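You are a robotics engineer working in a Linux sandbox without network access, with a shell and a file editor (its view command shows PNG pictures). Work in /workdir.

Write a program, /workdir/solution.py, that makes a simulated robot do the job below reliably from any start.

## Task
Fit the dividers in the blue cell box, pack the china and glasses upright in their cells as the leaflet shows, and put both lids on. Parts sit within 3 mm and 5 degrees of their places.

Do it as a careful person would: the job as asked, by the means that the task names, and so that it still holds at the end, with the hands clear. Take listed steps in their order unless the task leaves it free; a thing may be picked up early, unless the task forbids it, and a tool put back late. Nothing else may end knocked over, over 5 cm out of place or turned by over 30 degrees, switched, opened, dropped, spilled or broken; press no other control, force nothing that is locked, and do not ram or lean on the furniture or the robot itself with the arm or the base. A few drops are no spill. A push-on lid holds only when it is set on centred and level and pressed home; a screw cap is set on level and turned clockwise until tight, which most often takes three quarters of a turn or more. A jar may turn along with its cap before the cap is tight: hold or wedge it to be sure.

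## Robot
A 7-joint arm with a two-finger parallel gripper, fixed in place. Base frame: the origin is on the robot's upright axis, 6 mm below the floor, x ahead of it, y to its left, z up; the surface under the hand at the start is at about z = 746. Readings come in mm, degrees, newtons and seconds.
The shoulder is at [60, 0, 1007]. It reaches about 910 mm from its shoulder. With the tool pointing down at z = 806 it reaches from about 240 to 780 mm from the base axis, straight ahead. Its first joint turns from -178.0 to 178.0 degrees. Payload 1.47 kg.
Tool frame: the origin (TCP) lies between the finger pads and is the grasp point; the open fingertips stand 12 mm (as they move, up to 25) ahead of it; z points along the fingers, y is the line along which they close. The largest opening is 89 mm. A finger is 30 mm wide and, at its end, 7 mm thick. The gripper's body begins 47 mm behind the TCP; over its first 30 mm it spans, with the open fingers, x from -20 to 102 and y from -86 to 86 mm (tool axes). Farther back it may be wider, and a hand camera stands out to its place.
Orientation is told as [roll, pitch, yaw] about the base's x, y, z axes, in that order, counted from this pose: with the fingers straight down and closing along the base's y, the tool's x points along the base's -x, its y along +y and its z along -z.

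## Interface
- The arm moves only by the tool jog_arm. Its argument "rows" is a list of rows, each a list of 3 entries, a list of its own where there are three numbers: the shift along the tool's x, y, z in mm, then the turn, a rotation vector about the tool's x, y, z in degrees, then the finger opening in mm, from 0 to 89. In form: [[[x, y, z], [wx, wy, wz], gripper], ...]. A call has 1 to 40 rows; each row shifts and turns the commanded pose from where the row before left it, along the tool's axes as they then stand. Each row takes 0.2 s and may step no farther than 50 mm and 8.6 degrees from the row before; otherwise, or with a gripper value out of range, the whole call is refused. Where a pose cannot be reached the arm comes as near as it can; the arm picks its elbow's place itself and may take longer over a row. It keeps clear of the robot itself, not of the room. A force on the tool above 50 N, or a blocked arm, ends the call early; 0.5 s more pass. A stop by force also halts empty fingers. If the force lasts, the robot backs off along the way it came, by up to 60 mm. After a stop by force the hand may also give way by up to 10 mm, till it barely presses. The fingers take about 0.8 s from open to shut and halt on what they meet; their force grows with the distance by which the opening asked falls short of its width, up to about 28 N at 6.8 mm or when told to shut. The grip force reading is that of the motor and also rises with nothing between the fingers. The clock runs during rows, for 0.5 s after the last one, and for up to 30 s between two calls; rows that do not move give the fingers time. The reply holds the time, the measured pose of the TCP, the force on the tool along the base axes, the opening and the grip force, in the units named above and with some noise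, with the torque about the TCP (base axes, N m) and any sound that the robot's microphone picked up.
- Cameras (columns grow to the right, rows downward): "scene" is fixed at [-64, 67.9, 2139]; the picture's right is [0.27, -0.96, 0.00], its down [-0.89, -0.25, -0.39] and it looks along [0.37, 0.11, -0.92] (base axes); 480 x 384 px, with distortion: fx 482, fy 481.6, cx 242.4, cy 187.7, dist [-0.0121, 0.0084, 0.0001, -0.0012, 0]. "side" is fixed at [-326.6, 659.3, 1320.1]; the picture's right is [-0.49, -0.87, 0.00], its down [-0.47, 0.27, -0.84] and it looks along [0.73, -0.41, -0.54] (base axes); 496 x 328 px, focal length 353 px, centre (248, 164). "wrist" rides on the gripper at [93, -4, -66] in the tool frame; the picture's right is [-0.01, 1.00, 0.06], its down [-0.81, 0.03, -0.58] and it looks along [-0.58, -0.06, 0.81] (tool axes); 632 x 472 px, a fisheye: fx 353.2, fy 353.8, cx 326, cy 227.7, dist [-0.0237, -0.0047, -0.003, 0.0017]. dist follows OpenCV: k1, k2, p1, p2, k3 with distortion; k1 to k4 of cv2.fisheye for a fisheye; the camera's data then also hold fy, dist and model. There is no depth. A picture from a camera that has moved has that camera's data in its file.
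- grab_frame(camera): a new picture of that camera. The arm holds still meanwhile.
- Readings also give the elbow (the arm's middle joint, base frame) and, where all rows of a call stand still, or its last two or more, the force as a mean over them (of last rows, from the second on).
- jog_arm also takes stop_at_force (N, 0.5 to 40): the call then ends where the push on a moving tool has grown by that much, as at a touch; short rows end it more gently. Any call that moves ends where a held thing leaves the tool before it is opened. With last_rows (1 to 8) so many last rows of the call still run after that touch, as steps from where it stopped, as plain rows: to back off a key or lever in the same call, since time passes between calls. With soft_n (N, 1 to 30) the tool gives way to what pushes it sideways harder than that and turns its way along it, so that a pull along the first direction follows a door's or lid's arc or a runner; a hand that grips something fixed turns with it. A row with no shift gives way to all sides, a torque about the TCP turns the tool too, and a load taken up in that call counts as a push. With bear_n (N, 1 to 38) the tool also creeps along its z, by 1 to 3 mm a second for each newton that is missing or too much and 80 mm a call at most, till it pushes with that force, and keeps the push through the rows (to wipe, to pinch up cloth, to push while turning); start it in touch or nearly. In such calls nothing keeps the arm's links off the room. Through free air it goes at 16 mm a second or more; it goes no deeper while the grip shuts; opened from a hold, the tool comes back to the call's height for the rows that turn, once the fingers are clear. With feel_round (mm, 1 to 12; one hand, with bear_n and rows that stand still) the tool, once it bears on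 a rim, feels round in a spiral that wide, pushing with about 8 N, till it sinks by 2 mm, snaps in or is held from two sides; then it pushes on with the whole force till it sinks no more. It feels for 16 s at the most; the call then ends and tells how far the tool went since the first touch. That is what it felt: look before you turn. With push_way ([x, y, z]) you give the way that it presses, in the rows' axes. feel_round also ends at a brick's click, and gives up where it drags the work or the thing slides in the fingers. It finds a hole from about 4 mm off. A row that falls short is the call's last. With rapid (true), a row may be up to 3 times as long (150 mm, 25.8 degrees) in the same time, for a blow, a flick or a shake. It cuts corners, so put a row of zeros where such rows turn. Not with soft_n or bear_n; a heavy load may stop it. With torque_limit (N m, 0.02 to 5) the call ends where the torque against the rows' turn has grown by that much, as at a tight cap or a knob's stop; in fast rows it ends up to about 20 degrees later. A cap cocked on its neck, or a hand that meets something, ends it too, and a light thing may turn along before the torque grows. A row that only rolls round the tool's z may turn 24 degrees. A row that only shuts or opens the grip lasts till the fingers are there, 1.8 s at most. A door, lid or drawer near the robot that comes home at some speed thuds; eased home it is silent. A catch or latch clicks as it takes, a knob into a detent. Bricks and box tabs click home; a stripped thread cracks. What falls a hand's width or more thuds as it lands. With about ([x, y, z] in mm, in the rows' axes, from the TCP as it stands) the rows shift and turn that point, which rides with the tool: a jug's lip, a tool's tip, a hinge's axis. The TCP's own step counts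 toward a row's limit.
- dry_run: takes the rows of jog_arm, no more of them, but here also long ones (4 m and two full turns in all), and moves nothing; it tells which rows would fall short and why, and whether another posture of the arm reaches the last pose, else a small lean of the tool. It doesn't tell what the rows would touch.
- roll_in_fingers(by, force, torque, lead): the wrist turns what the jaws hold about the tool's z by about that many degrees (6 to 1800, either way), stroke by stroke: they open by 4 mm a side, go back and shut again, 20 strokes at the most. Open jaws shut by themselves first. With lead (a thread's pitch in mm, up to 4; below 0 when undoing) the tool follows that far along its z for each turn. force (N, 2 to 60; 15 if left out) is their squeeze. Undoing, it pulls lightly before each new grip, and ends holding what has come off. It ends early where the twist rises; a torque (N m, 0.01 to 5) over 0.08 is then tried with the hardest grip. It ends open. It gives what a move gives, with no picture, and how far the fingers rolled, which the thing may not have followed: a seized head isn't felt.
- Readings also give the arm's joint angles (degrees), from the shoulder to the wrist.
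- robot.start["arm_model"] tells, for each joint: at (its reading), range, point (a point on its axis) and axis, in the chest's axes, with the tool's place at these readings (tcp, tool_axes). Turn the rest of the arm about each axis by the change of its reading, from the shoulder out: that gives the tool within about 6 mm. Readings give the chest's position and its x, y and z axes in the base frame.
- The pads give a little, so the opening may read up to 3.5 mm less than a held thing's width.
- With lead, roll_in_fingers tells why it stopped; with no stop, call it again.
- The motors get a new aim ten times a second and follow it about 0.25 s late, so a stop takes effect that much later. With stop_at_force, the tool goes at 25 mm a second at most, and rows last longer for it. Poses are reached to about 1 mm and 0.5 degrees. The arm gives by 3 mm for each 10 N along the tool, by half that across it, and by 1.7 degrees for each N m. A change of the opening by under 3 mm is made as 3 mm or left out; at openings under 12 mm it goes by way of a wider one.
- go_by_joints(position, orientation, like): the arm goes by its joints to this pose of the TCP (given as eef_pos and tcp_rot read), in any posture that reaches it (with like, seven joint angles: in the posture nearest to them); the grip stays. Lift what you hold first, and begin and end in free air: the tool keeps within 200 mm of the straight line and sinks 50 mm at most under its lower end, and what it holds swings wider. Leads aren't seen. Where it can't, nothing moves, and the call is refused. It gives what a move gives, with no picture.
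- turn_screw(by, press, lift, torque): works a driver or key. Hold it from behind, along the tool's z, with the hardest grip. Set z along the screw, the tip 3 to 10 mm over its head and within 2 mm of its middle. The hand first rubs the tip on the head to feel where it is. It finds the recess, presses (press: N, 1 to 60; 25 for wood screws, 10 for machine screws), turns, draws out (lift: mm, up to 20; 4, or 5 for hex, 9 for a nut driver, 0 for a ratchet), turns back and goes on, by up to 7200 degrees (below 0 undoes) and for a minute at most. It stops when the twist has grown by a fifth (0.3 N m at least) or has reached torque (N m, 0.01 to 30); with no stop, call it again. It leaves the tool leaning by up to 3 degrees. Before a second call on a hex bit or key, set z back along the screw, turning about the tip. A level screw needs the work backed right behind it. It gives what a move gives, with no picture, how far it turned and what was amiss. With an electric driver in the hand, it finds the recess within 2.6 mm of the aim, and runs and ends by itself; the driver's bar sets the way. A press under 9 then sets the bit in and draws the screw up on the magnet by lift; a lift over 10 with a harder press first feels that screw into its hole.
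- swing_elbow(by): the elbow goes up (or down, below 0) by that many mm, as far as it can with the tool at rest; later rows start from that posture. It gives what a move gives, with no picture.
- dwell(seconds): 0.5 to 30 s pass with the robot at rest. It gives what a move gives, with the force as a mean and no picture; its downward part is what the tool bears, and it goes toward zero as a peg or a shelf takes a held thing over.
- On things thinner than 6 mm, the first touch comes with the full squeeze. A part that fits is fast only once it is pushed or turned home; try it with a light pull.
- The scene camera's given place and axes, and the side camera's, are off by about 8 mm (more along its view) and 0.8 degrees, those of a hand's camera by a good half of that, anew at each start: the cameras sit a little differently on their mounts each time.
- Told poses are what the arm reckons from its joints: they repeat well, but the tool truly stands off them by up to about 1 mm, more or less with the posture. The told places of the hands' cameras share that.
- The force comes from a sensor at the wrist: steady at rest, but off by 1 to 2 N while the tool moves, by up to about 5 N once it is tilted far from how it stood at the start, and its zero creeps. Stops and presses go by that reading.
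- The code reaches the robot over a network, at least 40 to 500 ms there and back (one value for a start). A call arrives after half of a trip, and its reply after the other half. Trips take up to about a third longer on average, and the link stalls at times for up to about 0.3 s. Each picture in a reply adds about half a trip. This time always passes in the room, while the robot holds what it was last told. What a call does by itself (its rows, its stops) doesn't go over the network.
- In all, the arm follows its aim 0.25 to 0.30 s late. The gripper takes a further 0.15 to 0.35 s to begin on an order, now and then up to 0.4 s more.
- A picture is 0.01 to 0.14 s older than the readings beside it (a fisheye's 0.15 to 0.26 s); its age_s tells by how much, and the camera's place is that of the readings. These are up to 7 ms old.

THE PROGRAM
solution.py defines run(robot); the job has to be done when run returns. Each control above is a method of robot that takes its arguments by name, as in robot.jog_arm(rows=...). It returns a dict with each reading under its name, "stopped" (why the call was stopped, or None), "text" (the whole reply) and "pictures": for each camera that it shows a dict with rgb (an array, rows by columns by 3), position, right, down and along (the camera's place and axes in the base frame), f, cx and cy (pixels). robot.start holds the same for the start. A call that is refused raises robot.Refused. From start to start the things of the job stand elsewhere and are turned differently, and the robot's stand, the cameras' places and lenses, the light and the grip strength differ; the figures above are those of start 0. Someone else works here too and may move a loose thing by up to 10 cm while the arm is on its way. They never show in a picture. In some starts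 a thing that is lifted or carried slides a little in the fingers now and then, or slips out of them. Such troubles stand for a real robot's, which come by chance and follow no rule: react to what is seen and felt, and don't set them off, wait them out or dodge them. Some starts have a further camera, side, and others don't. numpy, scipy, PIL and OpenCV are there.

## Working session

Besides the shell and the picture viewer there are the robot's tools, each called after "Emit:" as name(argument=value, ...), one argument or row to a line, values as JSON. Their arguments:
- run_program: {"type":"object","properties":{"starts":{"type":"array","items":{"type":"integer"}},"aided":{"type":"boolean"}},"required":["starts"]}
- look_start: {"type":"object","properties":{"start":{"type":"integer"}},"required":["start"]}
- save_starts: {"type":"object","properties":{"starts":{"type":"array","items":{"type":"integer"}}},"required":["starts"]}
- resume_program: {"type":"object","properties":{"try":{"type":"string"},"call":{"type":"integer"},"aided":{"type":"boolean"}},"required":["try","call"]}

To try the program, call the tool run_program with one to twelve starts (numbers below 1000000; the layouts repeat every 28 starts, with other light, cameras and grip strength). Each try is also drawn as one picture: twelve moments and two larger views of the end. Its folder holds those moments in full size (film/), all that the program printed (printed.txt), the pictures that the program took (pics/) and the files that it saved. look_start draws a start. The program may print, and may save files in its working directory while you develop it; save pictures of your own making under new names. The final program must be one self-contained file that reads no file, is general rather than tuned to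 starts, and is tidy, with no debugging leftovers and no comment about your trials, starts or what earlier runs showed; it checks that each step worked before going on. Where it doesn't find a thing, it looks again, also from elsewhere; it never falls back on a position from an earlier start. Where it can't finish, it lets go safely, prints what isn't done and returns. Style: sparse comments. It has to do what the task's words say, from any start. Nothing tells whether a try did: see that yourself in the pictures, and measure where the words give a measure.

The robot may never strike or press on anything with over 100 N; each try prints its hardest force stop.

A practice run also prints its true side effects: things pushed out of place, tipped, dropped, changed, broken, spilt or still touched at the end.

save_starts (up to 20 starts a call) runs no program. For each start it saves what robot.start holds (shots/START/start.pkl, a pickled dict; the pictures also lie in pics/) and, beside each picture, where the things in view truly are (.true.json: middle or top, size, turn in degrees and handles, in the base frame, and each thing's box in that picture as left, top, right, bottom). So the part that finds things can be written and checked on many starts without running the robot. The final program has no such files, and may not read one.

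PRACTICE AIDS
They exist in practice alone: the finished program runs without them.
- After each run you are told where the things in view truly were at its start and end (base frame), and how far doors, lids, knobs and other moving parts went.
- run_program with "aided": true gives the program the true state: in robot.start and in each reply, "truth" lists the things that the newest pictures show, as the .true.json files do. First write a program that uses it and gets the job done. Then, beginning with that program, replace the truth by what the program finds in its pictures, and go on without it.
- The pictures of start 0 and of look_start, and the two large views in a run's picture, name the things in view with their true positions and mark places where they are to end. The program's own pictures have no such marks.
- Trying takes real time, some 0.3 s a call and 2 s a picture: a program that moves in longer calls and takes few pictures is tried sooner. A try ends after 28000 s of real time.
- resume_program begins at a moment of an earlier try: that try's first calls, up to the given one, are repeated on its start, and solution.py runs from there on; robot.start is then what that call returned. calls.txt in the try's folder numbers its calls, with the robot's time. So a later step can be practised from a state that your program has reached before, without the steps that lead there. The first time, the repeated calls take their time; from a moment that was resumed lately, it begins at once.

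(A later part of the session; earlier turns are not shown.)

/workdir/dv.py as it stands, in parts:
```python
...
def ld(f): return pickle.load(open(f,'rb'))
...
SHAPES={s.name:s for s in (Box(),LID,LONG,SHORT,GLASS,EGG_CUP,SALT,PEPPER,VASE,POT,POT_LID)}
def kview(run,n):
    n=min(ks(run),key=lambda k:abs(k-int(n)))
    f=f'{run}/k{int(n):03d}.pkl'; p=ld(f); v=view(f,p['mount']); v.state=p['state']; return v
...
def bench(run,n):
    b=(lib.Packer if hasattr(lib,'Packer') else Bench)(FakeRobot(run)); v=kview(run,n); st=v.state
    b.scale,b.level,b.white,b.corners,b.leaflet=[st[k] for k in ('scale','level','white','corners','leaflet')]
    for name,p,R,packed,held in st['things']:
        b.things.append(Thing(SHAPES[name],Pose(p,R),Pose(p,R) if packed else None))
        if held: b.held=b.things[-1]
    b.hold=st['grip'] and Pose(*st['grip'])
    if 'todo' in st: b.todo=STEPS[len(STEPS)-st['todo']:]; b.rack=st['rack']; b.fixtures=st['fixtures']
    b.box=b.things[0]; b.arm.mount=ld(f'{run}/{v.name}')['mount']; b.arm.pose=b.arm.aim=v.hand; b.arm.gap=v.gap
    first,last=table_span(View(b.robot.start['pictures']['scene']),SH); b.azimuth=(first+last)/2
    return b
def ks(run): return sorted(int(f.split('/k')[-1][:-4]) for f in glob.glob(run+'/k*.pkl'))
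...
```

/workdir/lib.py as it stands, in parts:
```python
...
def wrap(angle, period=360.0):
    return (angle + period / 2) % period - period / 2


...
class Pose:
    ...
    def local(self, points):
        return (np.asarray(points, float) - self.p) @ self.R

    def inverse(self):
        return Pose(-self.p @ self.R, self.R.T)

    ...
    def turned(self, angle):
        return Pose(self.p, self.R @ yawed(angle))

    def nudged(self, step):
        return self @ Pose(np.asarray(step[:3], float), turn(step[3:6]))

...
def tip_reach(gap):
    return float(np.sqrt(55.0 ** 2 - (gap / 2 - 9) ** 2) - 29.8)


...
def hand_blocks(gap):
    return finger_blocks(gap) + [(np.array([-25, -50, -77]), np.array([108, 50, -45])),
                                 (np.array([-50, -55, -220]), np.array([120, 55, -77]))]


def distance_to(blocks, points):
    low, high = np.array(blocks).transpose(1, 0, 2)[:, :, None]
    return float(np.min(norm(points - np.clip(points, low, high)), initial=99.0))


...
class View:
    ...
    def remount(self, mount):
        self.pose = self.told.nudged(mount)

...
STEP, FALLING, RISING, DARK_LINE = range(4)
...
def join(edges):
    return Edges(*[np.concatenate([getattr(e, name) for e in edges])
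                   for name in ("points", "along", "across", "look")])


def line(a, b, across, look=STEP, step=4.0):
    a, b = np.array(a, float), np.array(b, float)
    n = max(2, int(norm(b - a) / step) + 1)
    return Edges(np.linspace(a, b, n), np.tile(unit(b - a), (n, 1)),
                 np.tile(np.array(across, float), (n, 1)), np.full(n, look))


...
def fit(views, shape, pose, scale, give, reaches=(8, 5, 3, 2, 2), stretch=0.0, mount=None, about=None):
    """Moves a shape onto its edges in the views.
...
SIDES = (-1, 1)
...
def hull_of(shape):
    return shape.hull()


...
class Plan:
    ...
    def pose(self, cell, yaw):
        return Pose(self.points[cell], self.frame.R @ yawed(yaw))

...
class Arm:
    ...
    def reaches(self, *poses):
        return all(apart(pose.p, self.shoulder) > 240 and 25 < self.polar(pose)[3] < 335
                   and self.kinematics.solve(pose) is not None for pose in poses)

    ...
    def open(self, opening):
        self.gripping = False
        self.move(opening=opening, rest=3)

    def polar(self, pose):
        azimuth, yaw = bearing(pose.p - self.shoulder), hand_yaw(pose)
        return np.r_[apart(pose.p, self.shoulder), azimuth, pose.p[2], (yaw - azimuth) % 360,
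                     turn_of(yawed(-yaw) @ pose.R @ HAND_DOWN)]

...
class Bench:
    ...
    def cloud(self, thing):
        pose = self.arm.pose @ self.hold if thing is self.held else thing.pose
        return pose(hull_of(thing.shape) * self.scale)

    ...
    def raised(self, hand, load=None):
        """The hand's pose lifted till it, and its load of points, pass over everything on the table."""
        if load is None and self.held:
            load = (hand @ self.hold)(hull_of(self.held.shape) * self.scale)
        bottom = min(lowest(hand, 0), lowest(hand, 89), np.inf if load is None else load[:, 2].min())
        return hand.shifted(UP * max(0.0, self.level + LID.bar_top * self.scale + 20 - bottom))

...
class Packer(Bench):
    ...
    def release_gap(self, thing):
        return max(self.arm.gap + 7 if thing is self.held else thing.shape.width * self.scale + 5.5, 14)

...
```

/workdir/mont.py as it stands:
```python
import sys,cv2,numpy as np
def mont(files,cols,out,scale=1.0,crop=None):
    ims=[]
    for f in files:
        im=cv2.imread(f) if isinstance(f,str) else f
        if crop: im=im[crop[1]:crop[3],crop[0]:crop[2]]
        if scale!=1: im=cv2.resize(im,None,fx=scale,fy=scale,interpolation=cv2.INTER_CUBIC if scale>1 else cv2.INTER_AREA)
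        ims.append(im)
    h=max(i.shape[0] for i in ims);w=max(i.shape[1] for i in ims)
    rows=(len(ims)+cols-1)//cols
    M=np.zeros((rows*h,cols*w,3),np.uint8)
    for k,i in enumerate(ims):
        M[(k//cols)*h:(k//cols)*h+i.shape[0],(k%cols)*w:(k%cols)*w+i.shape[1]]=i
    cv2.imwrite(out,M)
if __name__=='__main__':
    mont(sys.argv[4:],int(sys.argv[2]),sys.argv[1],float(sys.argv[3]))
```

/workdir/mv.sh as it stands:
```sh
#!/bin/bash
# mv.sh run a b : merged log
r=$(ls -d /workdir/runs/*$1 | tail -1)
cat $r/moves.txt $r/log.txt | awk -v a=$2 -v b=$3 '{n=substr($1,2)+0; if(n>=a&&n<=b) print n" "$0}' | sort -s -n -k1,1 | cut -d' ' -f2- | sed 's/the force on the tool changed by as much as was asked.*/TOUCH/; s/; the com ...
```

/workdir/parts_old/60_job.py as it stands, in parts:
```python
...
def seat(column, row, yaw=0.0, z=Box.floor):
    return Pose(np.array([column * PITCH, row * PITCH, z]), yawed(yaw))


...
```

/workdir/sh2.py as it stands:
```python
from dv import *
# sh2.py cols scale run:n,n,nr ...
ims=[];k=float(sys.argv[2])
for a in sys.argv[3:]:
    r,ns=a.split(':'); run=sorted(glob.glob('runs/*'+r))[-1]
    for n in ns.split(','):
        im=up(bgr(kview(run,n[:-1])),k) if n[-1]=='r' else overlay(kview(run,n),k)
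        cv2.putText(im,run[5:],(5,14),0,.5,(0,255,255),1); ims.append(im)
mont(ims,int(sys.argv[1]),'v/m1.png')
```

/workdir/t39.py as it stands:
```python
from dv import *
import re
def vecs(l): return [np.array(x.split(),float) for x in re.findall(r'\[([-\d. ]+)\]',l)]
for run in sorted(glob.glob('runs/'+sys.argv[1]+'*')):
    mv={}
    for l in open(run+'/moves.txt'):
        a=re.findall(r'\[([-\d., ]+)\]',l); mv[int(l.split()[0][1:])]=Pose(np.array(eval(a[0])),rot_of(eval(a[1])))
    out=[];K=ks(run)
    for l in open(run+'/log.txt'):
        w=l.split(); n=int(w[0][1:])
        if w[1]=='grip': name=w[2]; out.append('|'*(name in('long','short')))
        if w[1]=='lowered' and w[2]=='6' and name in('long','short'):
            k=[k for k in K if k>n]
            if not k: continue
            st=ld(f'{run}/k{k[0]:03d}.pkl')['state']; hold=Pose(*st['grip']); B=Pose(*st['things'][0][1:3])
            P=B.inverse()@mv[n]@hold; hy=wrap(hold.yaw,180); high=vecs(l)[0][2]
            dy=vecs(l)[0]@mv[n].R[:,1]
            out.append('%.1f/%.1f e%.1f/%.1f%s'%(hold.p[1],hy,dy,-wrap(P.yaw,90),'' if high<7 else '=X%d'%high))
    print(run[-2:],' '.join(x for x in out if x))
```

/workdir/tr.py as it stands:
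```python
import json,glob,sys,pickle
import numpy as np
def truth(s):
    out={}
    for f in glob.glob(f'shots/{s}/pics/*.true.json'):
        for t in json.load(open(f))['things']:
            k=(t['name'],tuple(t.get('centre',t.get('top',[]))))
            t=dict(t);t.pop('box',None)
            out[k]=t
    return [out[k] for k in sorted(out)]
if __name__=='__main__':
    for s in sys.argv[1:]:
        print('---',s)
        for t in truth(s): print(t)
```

Emit:
run_program(
  starts=[36,49,50],
  aided=true,
)

```text
start 36: the program ran to its end; ended at 929 s after 561 calls; force stops 0; side effects: none; picture: runs/018_start36/film.png
truly, at the start (base frame, mm): long divider middle [708.0, 122.0, 775.0], turned 147.0 degrees; long divider middle [681.0, 80.0, 775.0], turned 147.0 degrees; short divider middle [694.0, 101.0, 775.0], turned 147.0 degrees; short divider middle [667.0, 59.0, 775.0], turned 147.0 degrees; short divider middle [654.0, 39.0, 775.0], turned 147.0 degrees; cordial glass middle [466.0, 216.0, 785.0], turned 136.0 degrees; cordial glass middle [165.0, 400.0, 785.0], turned 44.0 degrees; cordial glass middle [294.0, 416.0, 785.0], turned 44.0 degrees; cordial glass middle [202.0, 453.0, 785.0], turned 64.0 degrees; egg cup middle [294.0, 588.0, 779.0], turned 107.0 degrees; egg cup middle [523.0, 521.0, 779.0], turned 115.0 degrees; egg cup middle [342.0, 515.0, 779.0], turned -138.0 degrees; egg cup middle [152.0, 488.0, 779.0], turned -60.0 degrees; salt shaker middle [253.0, 314.0, 783.0], turned 105.0 degrees; pepper shaker middle [330.0, 643.0, 783.0], turned -105.0 degrees; posy vase middle [41.0, 535.0, 786.0], turned -91.0 degrees
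truly, at the end (base frame, mm): long divider middle [530.0, 410.0, 774.0], turned 177.0 degrees; long divider middle [527.0, 357.0, 774.0], turned 177.0 degrees; short divider middle [529.0, 384.0, 774.0], turned -93.0 degrees; short divider middle [475.0, 387.0, 774.0], turned -93.0 degrees; short divider middle [581.0, 380.0, 774.0], turned -93.0 degrees; cordial glass middle [505.0, 439.0, 790.0], turned 132.0 degrees; cordial glass middle [452.0, 443.0, 790.0], turned 24.0 degrees; cordial glass middle [558.0, 436.0, 790.0], turned 4.0 degrees; cordial glass middle [159.0, 598.0, 785.0], turned 58.0 degrees; egg cup middle [294.0, 588.0, 779.0], turned 107.0 degrees; egg cup middle [523.0, 521.0, 779.0], turned 115.0 degrees; egg cup middle [342.0, 515.0, 779.0], turned -138.0 degrees; egg cup middle [152.0, 488.0, 779.0], turned -60.0 degrees; salt shaker middle [253.0, 314.0, 783.0], turned 105.0 degrees; pepper shaker middle [330.0, 643.0, 783.0], turned -105.0 degrees; posy vase middle [41.0, 535.0, 786.0], turned -91.0 degrees
Stopped: the glass could not be put in its place
Not packed: glass, egg cup, egg cup, egg cup, egg cup, salt shaker, pepper shaker, vase, pot, pot lid, box lid
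#106 WARN high long divider 39.17
#113 WARN high long divider 35.85
#335 REGRASP glass
#358 REGRASP glass
#381 REGRASP glass
#405 REGRASP glass
#428 REGRASP glass
#451 REGRASP glass
#475 REGRASP glass
#500 REGRASP glass
#524 REGRASP glass
#547 REGRASP glass

start 49: the program ran to its end; ended at 1272 s after 730 calls; force stops 0; side effects: none; picture: runs/018_start49/film.png
truly, at the start (base frame, mm): long divider middle [693.0, -19.0, 777.0], turned 140.0 degrees; long divider middle [658.0, -61.0, 777.0], turned 140.0 degrees; short divider middle [675.0, -40.0, 777.0], turned 140.0 degrees; short divider middle [640.0, -82.0, 777.0], turned 140.0 degrees; short divider middle [622.0, -103.0, 777.0], turned 140.0 degrees; cordial glass middle [347.0, 375.0, 788.0], turned -164.0 degrees; cordial glass middle [192.0, 517.0, 788.0], turned -127.0 degrees; cordial glass middle [127.0, 408.0, 788.0], turned 45.0 degrees; cordial glass middle [246.0, 404.0, 788.0], turned 33.0 degrees; egg cup middle [135.0, 490.0, 780.0], turned -83.0 degrees; egg cup middle [348.0, 172.0, 780.0], turned 172.0 degrees; egg cup middle [181.0, 615.0, 780.0], turned -57.0 degrees; egg cup middle [361.0, 619.0, 780.0], turned -167.0 degrees; salt shaker middle [559.0, 376.0, 786.0], turned -148.0 degrees; pepper shaker middle [205.0, 324.0, 786.0], turned -7.0 degrees; posy vase middle [381.0, 504.0, 788.0], turned 69.0 degrees
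truly, at the end (base frame, mm): long divider middle [517.0, 254.0, 776.0], turned 136.0 degrees; long divider middle [476.0, 211.0, 776.0], turned -44.0 degrees; short divider middle [497.0, 233.0, 776.0], turned -134.0 degrees; short divider middle [454.0, 274.0, 776.0], turned -134.0 degrees; short divider middle [540.0, 192.0, 776.0], turned -134.0 degrees; cordial glass middle [474.0, 337.0, 793.0], turned -173.0 degrees; cordial glass middle [602.0, 214.0, 793.0], turned 163.0 degrees; cordial glass middle [560.0, 256.0, 793.0], turned -39.0 degrees; cordial glass middle [516.0, 297.0, 793.0], turned -36.0 degrees; egg cup middle [520.0, 212.0, 786.0], turned -167.0 degrees; egg cup middle [561.0, 173.0, 786.0], turned -122.0 degrees; egg cup middle [433.0, 294.0, 786.0], turned -97.0 degrees; egg cup middle [477.0, 254.0, 786.0], turned 123.0 degrees; salt shaker middle [391.0, 250.0, 791.0], turned -143.0 degrees; pepper shaker middle [436.0, 211.0, 791.0], turned -31.0 degrees; posy vase middle [476.0, 169.0, 794.0], turned 30.0 degrees
#206 WARN high short divider 40.20
#213 WARN high short divider 44.15
#220 WARN high short divider 45.79
#389 WARN correct egg cup [1.7 1.0 0.0]
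#523 WARN correct salt shaker [3.5 0.7 0.0]

start 50: the program ran to its end; ended at 1483 s after 788 calls; force stops 0; side effects: none; picture: runs/018_start50/film.png
truly, at the start (base frame, mm): long divider middle [675.0, 17.0, 775.0], turned 134.0 degrees; long divider middle [638.0, -20.0, 775.0], turned 134.0 degrees; short divider middle [657.0, -2.0, 775.0], turned 134.0 degrees; short divider middle [619.0, -38.0, 775.0], turned 134.0 degrees; short divider middle [600.0, -56.0, 775.0], turned 134.0 degrees; cordial glass middle [474.0, 566.0, 786.0], turned -179.0 degrees; cordial glass middle [359.0, 484.0, 786.0], turned -113.0 degrees; cordial glass middle [162.0, 555.0, 786.0], turned 132.0 degrees; cordial glass middle [418.0, 507.0, 786.0], turned 63.0 degrees; egg cup middle [276.0, 301.0, 779.0], turned -20.0 degrees; egg cup middle [227.0, 521.0, 779.0], turned -66.0 degrees; egg cup middle [252.0, 392.0, 779.0], turned -172.0 degrees; egg cup middle [432.0, 631.0, 779.0], turned 180.0 degrees; salt shaker middle [518.0, 460.0, 784.0], turned 76.0 degrees; pepper shaker middle [185.0, 370.0, 784.0], turned -66.0 degrees; posy vase middle [152.0, 455.0, 786.0], turned 14.0 degrees
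truly, at the end (base frame, mm): long divider middle [527.0, 248.0, 774.0], turned 93.0 degrees; long divider middle [470.0, 245.0, 774.0], turned -87.0 degrees; short divider middle [498.0, 247.0, 774.0], turned -177.0 degrees; short divider middle [495.0, 303.0, 774.0], turned -177.0 degrees; short divider middle [501.0, 190.0, 774.0], turned -177.0 degrees; cordial glass middle [560.0, 165.0, 791.0], turned -173.0 degrees; cordial glass middle [554.0, 278.0, 791.0], turned -118.0 degrees; cordial glass middle [556.0, 221.0, 791.0], turned 112.0 degrees; cordial glass middle [550.0, 334.0, 791.0], turned 42.0 degrees; egg cup middle [501.0, 217.0, 784.0], turned -114.0 degrees; egg cup middle [493.0, 331.0, 784.0], turned -131.0 degrees; egg cup middle [496.0, 276.0, 784.0], turned -102.0 degrees; egg cup middle [503.0, 162.0, 784.0], turned 66.0 degrees; salt shaker middle [437.0, 328.0, 789.0], turned 38.0 degrees; pepper shaker middle [441.0, 271.0, 789.0], turned -131.0 degrees; posy vase middle [444.0, 216.0, 791.0], turned -40.0 degrees
#80 WARN high long divider 43.50
#85 WARN high long divider 48.14
#122 WARN high long divider 41.17
#127 WARN high long divider 39.51
#134 WARN high long divider 42.72
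#404 WARN correct egg cup [2.2 0.3 0.0]
#510 WARN correct egg cup [1.2 1.5 0.0]
#556 WARN correct salt shaker [2.5 1.5 0.0]
#602 WARN correct pepper shaker [2.0 2.1 0.0]
```

```bash
cd /workdir && for s in 49 50; do echo $s; grep -E "before|opened|truth|placed|closed" runs/018_start$s/log.txt | grep -E -A7 "closed" | grep -E "egg|salt|pepper|closed" | sed -n '14,200p' | awk '{ if($2=="closed") printf "\nC %s %s |",$5,$6; else if($2=="truth") printf " T%s %s %s t%s",substr($3,1,1),$8,$9,$NF; else printf " P %s %s",$8,$9}' | grep -E "Te|Ts|Tp"; done; python3 t39.py 018; f(){ ./mv.sh $1 $2 $3 170 | sed 's/q=.*\]//; s/ t=[0-9.]*//; s/gf=[0-9.]*//; s/T=\[[^]]*\]//' | cut -c1-120; }; f 018_start50 62 91
```

```text
49
 Te [1.4 0.2 t0 Te [1.1 0.0 t0 Te [1.0 0.0 t0
C [0.2 0.3 | Te [1.0 0.1 t0 Te [1.1 0.3 t0 Te [1.4 0.0 t0
C [0.1 -0.2 | Te [1.4 0.4 t0 Te [1.2 -0.2 t1 Te [1.6 0.3 t0
C [-0.2 0.8 | Te [1.2 -0.0 t0 Te [0.9 -0.6 t0 Te [1.4 0.0 t0
C [0.0 0.5 | Ts [2.1 0.1 t0 Ts [2.5 -0.3 t0 Ts [2.3 -0.1 t0 Ts [2.6 -0.3 t0 Ts [2.7 -0.3 t0
C [1.5 0.4 | Tp [3.3 0.4 t0 Tp [2.5 -0.0 t0 Tp [2.5 -0.5 t0 Tp [2.6 -0.3 t0 Tp [2.8 0.3 t0
C [0.8 0.6 | Te [16.6 -2.4 t0 P [0.3 0.6 Te [17.7 -2.2 t0
C [-48.6 0.2 | Te [-61.5 -0.4 t0 Te [-31.0 -1.7 t0 Te [-16.3 -1.0 t0
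50
 Te [1.5 -0.8 t0 Te [1.3 0.2 t0
C [-0.4 0.4 | Te [1.6 -0.1 t0 Te [1.6 0.4 t0 Te [1.6 0.2 t0 Te [1.4 0.5 t0 Te [1.4 0.5 t0
C [-0.8 0.2 | Te [0.8 0.2 t0 Te [0.2 -0.3 t0 Te [0.8 -0.4 t0
C [-9.1 0.3 | Te [-2.9 -0.8 t0 Te [-2.9 -0.6 t0 Te [-3.0 -0.4 t0 Te [-3.3 -0.2 t0 Te [-3.3 -0.2 t0
C [0.4 0.6 | Ts [2.8 0.1 t0 Ts [2.4 -0.7 t0 Ts [2.7 -0.7 t0 Ts [2.7 -0.2 t1 Ts [2.9 -1.2 t0
C [-0.5 0.4 | Tp [2.1 0.0 t0 Tp [2.3 -0.4 t0 Tp [2.3 -0.6 t0 Tp [1.6 -0.3 t0 Tp [1.6 -0.2 t0
C [0.6 0.3 | Te [19.5 -3.6 t0 Ts [-31.3 -7.6 t0 P [-0.6 0.1
36 | 1.3/0.0 e-0.5/-0.1 | 1.0/0.0 e-0.8/-0.2=X39 0.9/0.0 e-0.3/0.3=X35 0.8/0.0 e-0.6/0.1 | 0.8/0.0 e0.0/0.0 | 0.6/0.0 e0.1/-0.3 | 0.3/0.0 e0.3/-0.0
49 | -0.1/0.0 e-0.2/-0.2 | -0.2/-0.0 e-0.4/-0.1 | 0.3/0.0 e0.2/-0.1 | 0.1/0.0 e0.0/0.1 | -1.0/0.0 e-0.3/0.1=X40 -1.1/0.0 e0.4/0.2=X44 -0.9/0.0 e0.5/-0.1=X45 -0.8/0.0 e-0.2/-0.0
50 | -0.6/-0.0 e0.5/-0.2=X43 -0.4/0.0 e0.6/0.2=X48 -0.7/0.0 e0.2/0.2 | -0.7/0.0 e-0.1/-0.1=X41 -0.6/0.0 e0.7/-0.1=X39 -0.7/0.0 e0.0/0.3=X42 -0.5/0.0 e0.6/0.0 | 1.1/0.0 e-0.1/0.2 | 0.7/0.0 e-0.4/0.2 | -0.3/-0.0 e-0.4/0.2
#62 [675.7,16.3,881.5] [0,-0.3,-46.2] F=[0,-0.1,-0.0]  gap=11.8    
#63 [675.5,15.6,803.9] [0,-0.3,-46.2] F=[0.1,0.2,0.1]  gap=11.8    
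#64 truth long divider [675.0 17.0 775.0] [1.5 0.6 28.9] [241.3 163.8 28.4] 0
#64 sight long divider [675.4 15.9 753.1] [-0.3 0.1 -0.0] -0.33 0.68 0.54
#65 [675.2,16.8,804.1] [-0.4,0.1,-46.2] F=[0,-0.3,0.3]  gap=11.8    
#66 [674.7,16.3,804.1] [0.2,0.1,-46.2] F=[-0.1,0.2,0.0]  gap=11.8    
#67 [675.8,15.2,803.5] [0.2,0.1,-46.3] F=[0,-0.4,-0.1]  gap=11.8    
#68 [675.8,15.3,803.6] [0.2,0.1,-46.7] F=[-0.1,-0,-0.1]  gap=4.1    
#68 closed 4.10 4.19 [0.6 -0.1 50.5] [0.0 0.0 50.8] [-0.1 -0.0 -0.1]
#69 [675.7,15,909.6] [0.3,0.1,-46.8] F=[0,-0.4,-0.3]  gap=4.1    
#70 truth long divider [675.0 16.0 875.0] [1.1 -0.0 34.6] [242.3 163.7 128.4] 0
#70 hold long divider [-0.0 -0.6 0.0] [0.0 0.0 -0.0] 0.68 0.68 4.10
#71 [524.3,248.7,907.6] [-0.1,0.1,-86.1] F=[0.6,-0.4,-0.2]  gap=4.1    
#72 [524.6,248.4,907.7] [-0.1,0.1,-86.1] F=[0.4,-0.5,-0.2]  gap=4.1    
#73 truth long divider [524.0 250.0 874.0] [1.6 -0.4 33.7] [-1.0 28.2 127.4] 0
#73 hold long divider [-0.0 0.2 -0.0] [-0.0 0.0 0.0] 0.78 0.75 4.10
#73 box [-0.1 0.4 0.1] -0.03 0.90 0.88
#74 [524.4,248.3,907.7] [0.4,0.1,-86.1] F=[0.4,-0.2,-0.3]  gap=4.1    
#75 [525.2,248.3,907.6] [0.4,0.1,-86.6] F=[0.3,0,-0.2]  gap=4.1    
#76 [525.2,247.6,851.6] [0.4,0.1,-86.6] F=[0.3,-0.2,0.1]  gap=4.1    
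#77 truth long divider [525.0 249.0 817.0] [1.3 -0.4 34.6] [0.1 28.7 70.4] 0
#77 hold long divider [-0.0 -0.1 0.0] [0.0 -0.0 0.0] 0.75 0.74 4.10
#77 box [-0.1 -0.1 0.1] 0.04 0.87 0.77
#78 [525.2,247.7,851.7] [-0.1,0.1,-86.1] F=[-0.1,-0.7,0.2]  gap=4.1    
#79 [525.4,248.6,851.4] [-0.1,0.1,-86.1] F=[0,-0.6,0.3]  gap=4.1    
#80 [525.5,249,846.0] [-0.1,0,-86.1] F=[0.4,0.5,0.6]  gap=4.1   row 7: TOUCH
#80 lowered 6 [0.5 0.5 43.5] [0.4 0.5 0.6] True
#80 WARN high long divider 43.50
#81 [525.1,248.5,852.5] [-0.1,0.1,-86.1] F=[-0.2,-0.3,-0.1]  gap=4.1    
#82 [525,248.6,852.3] [0.4,0.1,-86.6] F=[-0.3,-0.5,0.1]  gap=4.1    
#83 truth long divider [525.0 250.0 818.0] [1.3 -0.2 34.3] [-0.8 28.8 71.2] 0
#83 hold long divider [-0.0 0.3 -0.0] [0.0 -0.0 0.0] 0.60 0.61 4.10
#83 box [1.3 0.4 -0.0] -0.10 0.88 0.76
#84 [525.1,247.1,851.5] [0.4,0.1,-86.6] F=[0,-0.3,0.0]  gap=4.1    
#85 [525.5,247.1,850.6] [0.4,0.1,-86.6] F=[-0.5,-0.5,0.1]  gap=4.1   row 4: TOUCH
#85 lowered 6 [0.3 -0.0 48.1] [-0.5 -0.5 0.1] True
#85 WARN high long divider 48.14
#86 [524.8,247.3,855.2] [0.4,0.1,-86.6] F=[-0.2,-0.4,-0.1]  gap=4.1    
#87 [524.9,247.4,851.8] [0.4,0.1,-86.1] F=[0,-0.6,0.1]  gap=4.1    
#88 truth long divider [525.0 249.0 818.0] [1.5 -0.0 33.8] [-1.2 28.4 71.2] 0
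#88 hold long divider [-0.0 -0.4 0.0] [0.0 -0.0 0.0] 0.44 0.45 4.10
#88 box [-0.3 -0.1 0.1] -0.04 0.88 0.76
#89 [525,247.4,852.0] [-0.1,0.1,-86.1] F=[0.2,-0.5,0.0]  gap=4.1    
#90 [524.9,247.4,851.9] [0.4,0.1,-86.6] F=[0.2,-0.3,0.1]  gap=4.1    
#91 [525.1,247.5,808.2] [0.4,0.1,-86.6] F=[-0.3,-0.4,0.2]  gap=4.1   row 27: TOUCH
#91 lowered 6 [0.2 0.1 5.6] [-0.3 -0.4 0.2] True
```

```bash
cd /workdir && cat > t41.py <<'E'
from dv import *
class Fingers:
    def __init__(s,gap): s.gap=gap
    def edges(s,eye):
        tip=tip_reach(s.gap)
        return join([line([15,k*(s.gap/2+7),tip-4],[15,k*(s.gap/2+7),tip-16],[0,k,0],RISING,1) for k in SIDES])
import lib
for run in sorted(glob.glob('runs/01[5678]*')):
    A=[];B=[];C=[]
    for l in open(run+'/log.txt'):
        w=l.split(); n=int(w[0][1:])
        if w[1]=='hold' and w[3]=='divider' and len(A)<18:
            v=kview(run,n); H=Pose(*v.state['grip']); s=v.state['scale']; sh=SHAPES[w[2]+' divider']
            H=Pose(H.p*[1,0,1],H.R).turned(wrap(H.yaw,180))
            pads=v.hand.nudged([0,0,15,0,0,0])
            A.append(v.hand.local(fit([v],sh,v.hand@H,s,[0,1,0,0,0,0],(10,7,4,3,2,2),about=pads).pose.p)[1])
            B.append(v.hand.local(fit([v],sh,v.hand@H,s,[0,1,0,0,0,0],(8,6,6),about=pads).pose.p)[1])
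            C.append(v.hand.local(fit([v.__class__(ld(f'{run}/{v.name}'),ld(f'{run}/{v.name}')['mount'])] if 0 else [(setattr(v,'clear',np.ones_like(v.clear)),v)[1]],Fingers(v.gap),v.hand,1,[0,1,0,0,0,0],(9,9,9)).pose.p)[1])
    print(run[5:],*['%5.2f±%.2f'%(np.median(x),np.std(x)) for x in (A,B,C)],'camy %.1f'%v.hand.local(v.pose.p)[1])
E
python3 t41.py
```

```text
015_start34  0.63±0.30  0.52±0.37  0.61±0.14 camy -4.7
015_start37 -0.15±0.21 -0.10±0.23 -0.04±0.16 camy -0.9
015_start41 -0.11±0.25 -0.06±0.25 -0.12±0.15 camy -0.4
015_start43  0.18±0.21  0.22±0.23  0.13±0.19 camy -6.4
016_start35 -0.08±0.26  0.04±0.27 -0.29±0.24 camy 2.9
016_start36  0.62±0.33  0.67±0.29  0.25±0.17 camy 4.0
016_start38 -0.54±0.23 -0.58±0.18 -0.39±0.15 camy -0.0
016_start39  0.09±0.17 -0.03±0.16 -0.03±0.16 camy -4.7
016_start40  0.06±0.25  0.02±0.24 -0.00±0.20 camy -6.1
016_start42 -0.65±0.23 -0.61±0.25 -0.44±0.18 camy -2.6
017_start36  0.59±0.39  0.49±0.36 -0.06±0.13 camy 4.1
017_start37 -0.60±0.19 -0.59±0.21 -0.47±0.15 camy -1.6
017_start40  0.05±0.19  0.02±0.15  0.14±0.12 camy -5.9
017_start44 -0.01±0.17 -0.04±0.15 -0.21±0.15 camy -7.2
017_start45 -0.31±0.14 -0.31±0.14 -0.28±0.12 camy -0.2
017_start46  0.77±0.23  0.78±0.23  0.43±0.21 camy 4.0
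017_start47  0.38±0.42  0.39±0.24  0.21±0.22 camy 6.5
017_start48 -0.92±0.24 -0.91±0.24 -0.58±0.19 camy -4.1
018_start36  0.78±0.23  0.69±0.16  0.21±0.13 camy 4.0
018_start49  0.25±0.27  0.26±0.29  0.29±0.17 camy -4.5
018_start50 -0.40±0.60 -0.31±0.58  0.33±0.15 camy -3.4
```

```bash
cd /workdir && cat > t42.py <<'E'
from dv import *
class Fingers:
    def __init__(s,gap): s.gap=gap
    def edges(s,eye):
        tip=tip_reach(s.gap)
        return join([line([15,k*(s.gap/2+7),tip-4],[15,k*(s.gap/2+7),tip-16],[0,k,0],RISING,1) for k in SIDES])
for run in sorted(glob.glob('runs/01[5678]*')):
    G={}
    for n in ks(run)[:110]:
        v=kview(run,n); v.remount(ld(f'{run}/k{ks(run)[30]:03d}.pkl')['mount']); v.clear[:]=1
        f=fit([v],Fingers(v.gap),v.hand,1,[0,1,0,0,0,0],(9,9,9),.05)
        G.setdefault(0 if v.gap<6 else 1 if v.gap<80 else 2,[]).append((v.hand.local(f.pose.p)[1],(f.scale-1)*(v.gap/2+7)))
    print(run[5:],*['%5.2f±%.2f (%.1f)'%(np.median(G[k],0)[0],np.std(G[k],0)[0],np.median(G[k],0)[1]) for k in sorted(G)])
E
python3 t42.py | awk 'NR%2==0'; grep -A12 "^#3[12][0-9] grip" runs/018_start36/log.txt | grep -v truth | cut -c1-120 | head; grep "grip glass" runs/018_start36/log.txt | tail -3
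```

```text
015_start37 -0.06±0.16 (-0.2) -0.04±0.39 (-0.2) -0.02±0.20 (0.4)
015_start43  0.15±0.18 (-0.2)  0.01±0.46 (-0.1)  0.07±0.41 (0.7)
016_start36  0.20±0.19 (-0.2)  0.25±0.74 (0.3)  0.36±0.31 (0.2)
016_start39  0.03±0.15 (-0.3)  0.01±0.41 (-0.4)  0.02±0.17 (0.2)
016_start42 -0.54±0.18 (-0.3) -0.50±0.44 (-0.2) -0.54±0.20 (0.5)
017_start37 -0.48±0.16 (-0.2) -0.40±0.40 (-0.1) -0.41±0.17 (0.5)
017_start44 -0.22±0.13 (-0.3) -0.18±0.23 (-0.3) -0.21±0.20 (0.4)
017_start46  0.41±0.20 (-0.2)  0.43±0.26 (-0.2)  0.56±0.59 (0.6)
017_start48 -0.55±0.17 (-0.4) -0.43±0.59 (-0.3) -0.41±0.48 (0.4)
018_start49  0.32±0.15 (-0.3)  0.29±0.30 (0.1)  0.21±0.49 (0.4)
#324 grip glass 0.75 [475.4 72.5 827.8 210.0 0.0 0.0 0.0]
#327 sight glass [202.9 453.2 747.7] [0.2 -0.2 0.1] 0.00 0.88 1.00
#330 sight glass [202.9 453.1 748.2] [-0.0 -0.2 0.5] 0.01 0.84 0.97
#333 closed 35.50 36.17 [0.2 0.0 79.8] [0.0 0.0 80.1] [-0.7 0.7 -0.6]
#335 hold glass [0.1 -0.1 0.5] [0.1 0.1 -0.0] 0.78 0.81 35.50
#335 REGRASP glass
#338 hold glass [0.4 -0.3 -0.1] [0.2 -0.0 0.0] 0.83 0.87 35.20
#342 lowered 3 [0.3 0.1 0.9] [-0.7 1.1 -0.3] True
#487 grip glass 0.00 [606.0 80.6 827.8 180.0 0.0 0.0 -0.0]
#512 grip glass 0.00 [606.0 80.6 827.8 180.0 0.0 0.0 -0.0]
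#536 grip glass 0.00 [606.0 80.6 827.8 180.0 0.0 0.0 -0.0]
```

```bash
cd /workdir && cat > t43.py <<'E'
from dv import *
run='runs/018_start36'; b=bench(run,547); t=b.held; shape,seat=b.todo[0]; seat=Pose(seat.p*b.scale,seat.R)
print(b.scale,b.arm.gap,b.hold.p)
names=['fix']+[o.shape.name for o in b.things if o is not t]; clouds=[b.fixtures]+[b.cloud(o) for o in b.things if o is not t]
for a in range(0,360,15):
    goal=b.box.pose@seat.turned(a); hand=goal@b.hold.inverse()
    r=[(round(distance_to(hand_blocks(b.release_gap(t)),hand.local(c)),1),n) for n,c in zip(names,clouds)]
    print(b.arm.polar(hand)[[0,3]],sorted(r)[:2],b.arm.reaches(hand),b.arm.reaches(b.raised(hand,goal(hull_of(shape)*b.scale))))
E
python3 t43.py; python3 sh2.py 2 1.1 018_start36:34,46
```

```text
0.9936357059469981 33.3 [ 0.39  0.3  79.54]
[701.81 189.56] [(5.3, 'glass'), (13.0, 'short divider')] True False
[701.79 204.56] [(3.8, 'glass'), (13.0, 'short divider')] True False
[701.79 219.57] [(1.8, 'glass'), (12.9, 'short divider')] True False
[701.81 234.58] [(1.8, 'glass'), (12.9, 'short divider')] True False
[701.85 249.58] [(2.9, 'glass'), (12.9, 'short divider')] True False
[701.9  264.59] [(5.0, 'glass'), (12.9, 'short divider')] True False
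[701.97 279.59] [(9.7, 'glass'), (12.9, 'short divider')] True False
[702.05 294.59] [(13.0, 'short divider'), (13.3, 'long divider')] True False
[702.13 309.59] [(13.3, 'long divider'), (14.2, 'box')] True False
[702.2  324.59] [(13.3, 'long divider'), (14.2, 'box')] True False
[702.27 339.59] [(13.2, 'short divider'), (13.3, 'long divider')] False False
[702.33 354.58] [(11.1, 'glass'), (12.9, 'short divider')] False False
[702.37   9.58] [(6.0, 'glass'), (12.8, 'short divider')] False False
[702.39  24.57] [(4.4, 'glass'), (12.8, 'short divider')] False False
[702.39  39.56] [(2.1, 'glass'), (12.8, 'short divider')] True False
[702.37  54.56] [(2.2, 'glass'), (12.9, 'short divider')] True False
[702.34  69.55] [(2.9, 'glass'), (12.9, 'short divider')] True False
[702.28  84.55] [(4.8, 'glass'), (12.9, 'short divider')] True False
[702.21  99.54] [(9.2, 'glass'), (12.9, 'short divider')] True False
[702.14 114.54] [(12.9, 'short divider'), (13.2, 'long divider')] True False
[702.06 129.54] [(13.2, 'long divider'), (14.3, 'box')] True False
[701.98 144.54] [(13.2, 'long divider'), (14.3, 'box')] True False
[701.91 159.55] [(13.2, 'long divider'), (13.2, 'short divider')] True False
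[701.85 174.55] [(10.6, 'glass'), (13.0, 'short divider')] True False
```

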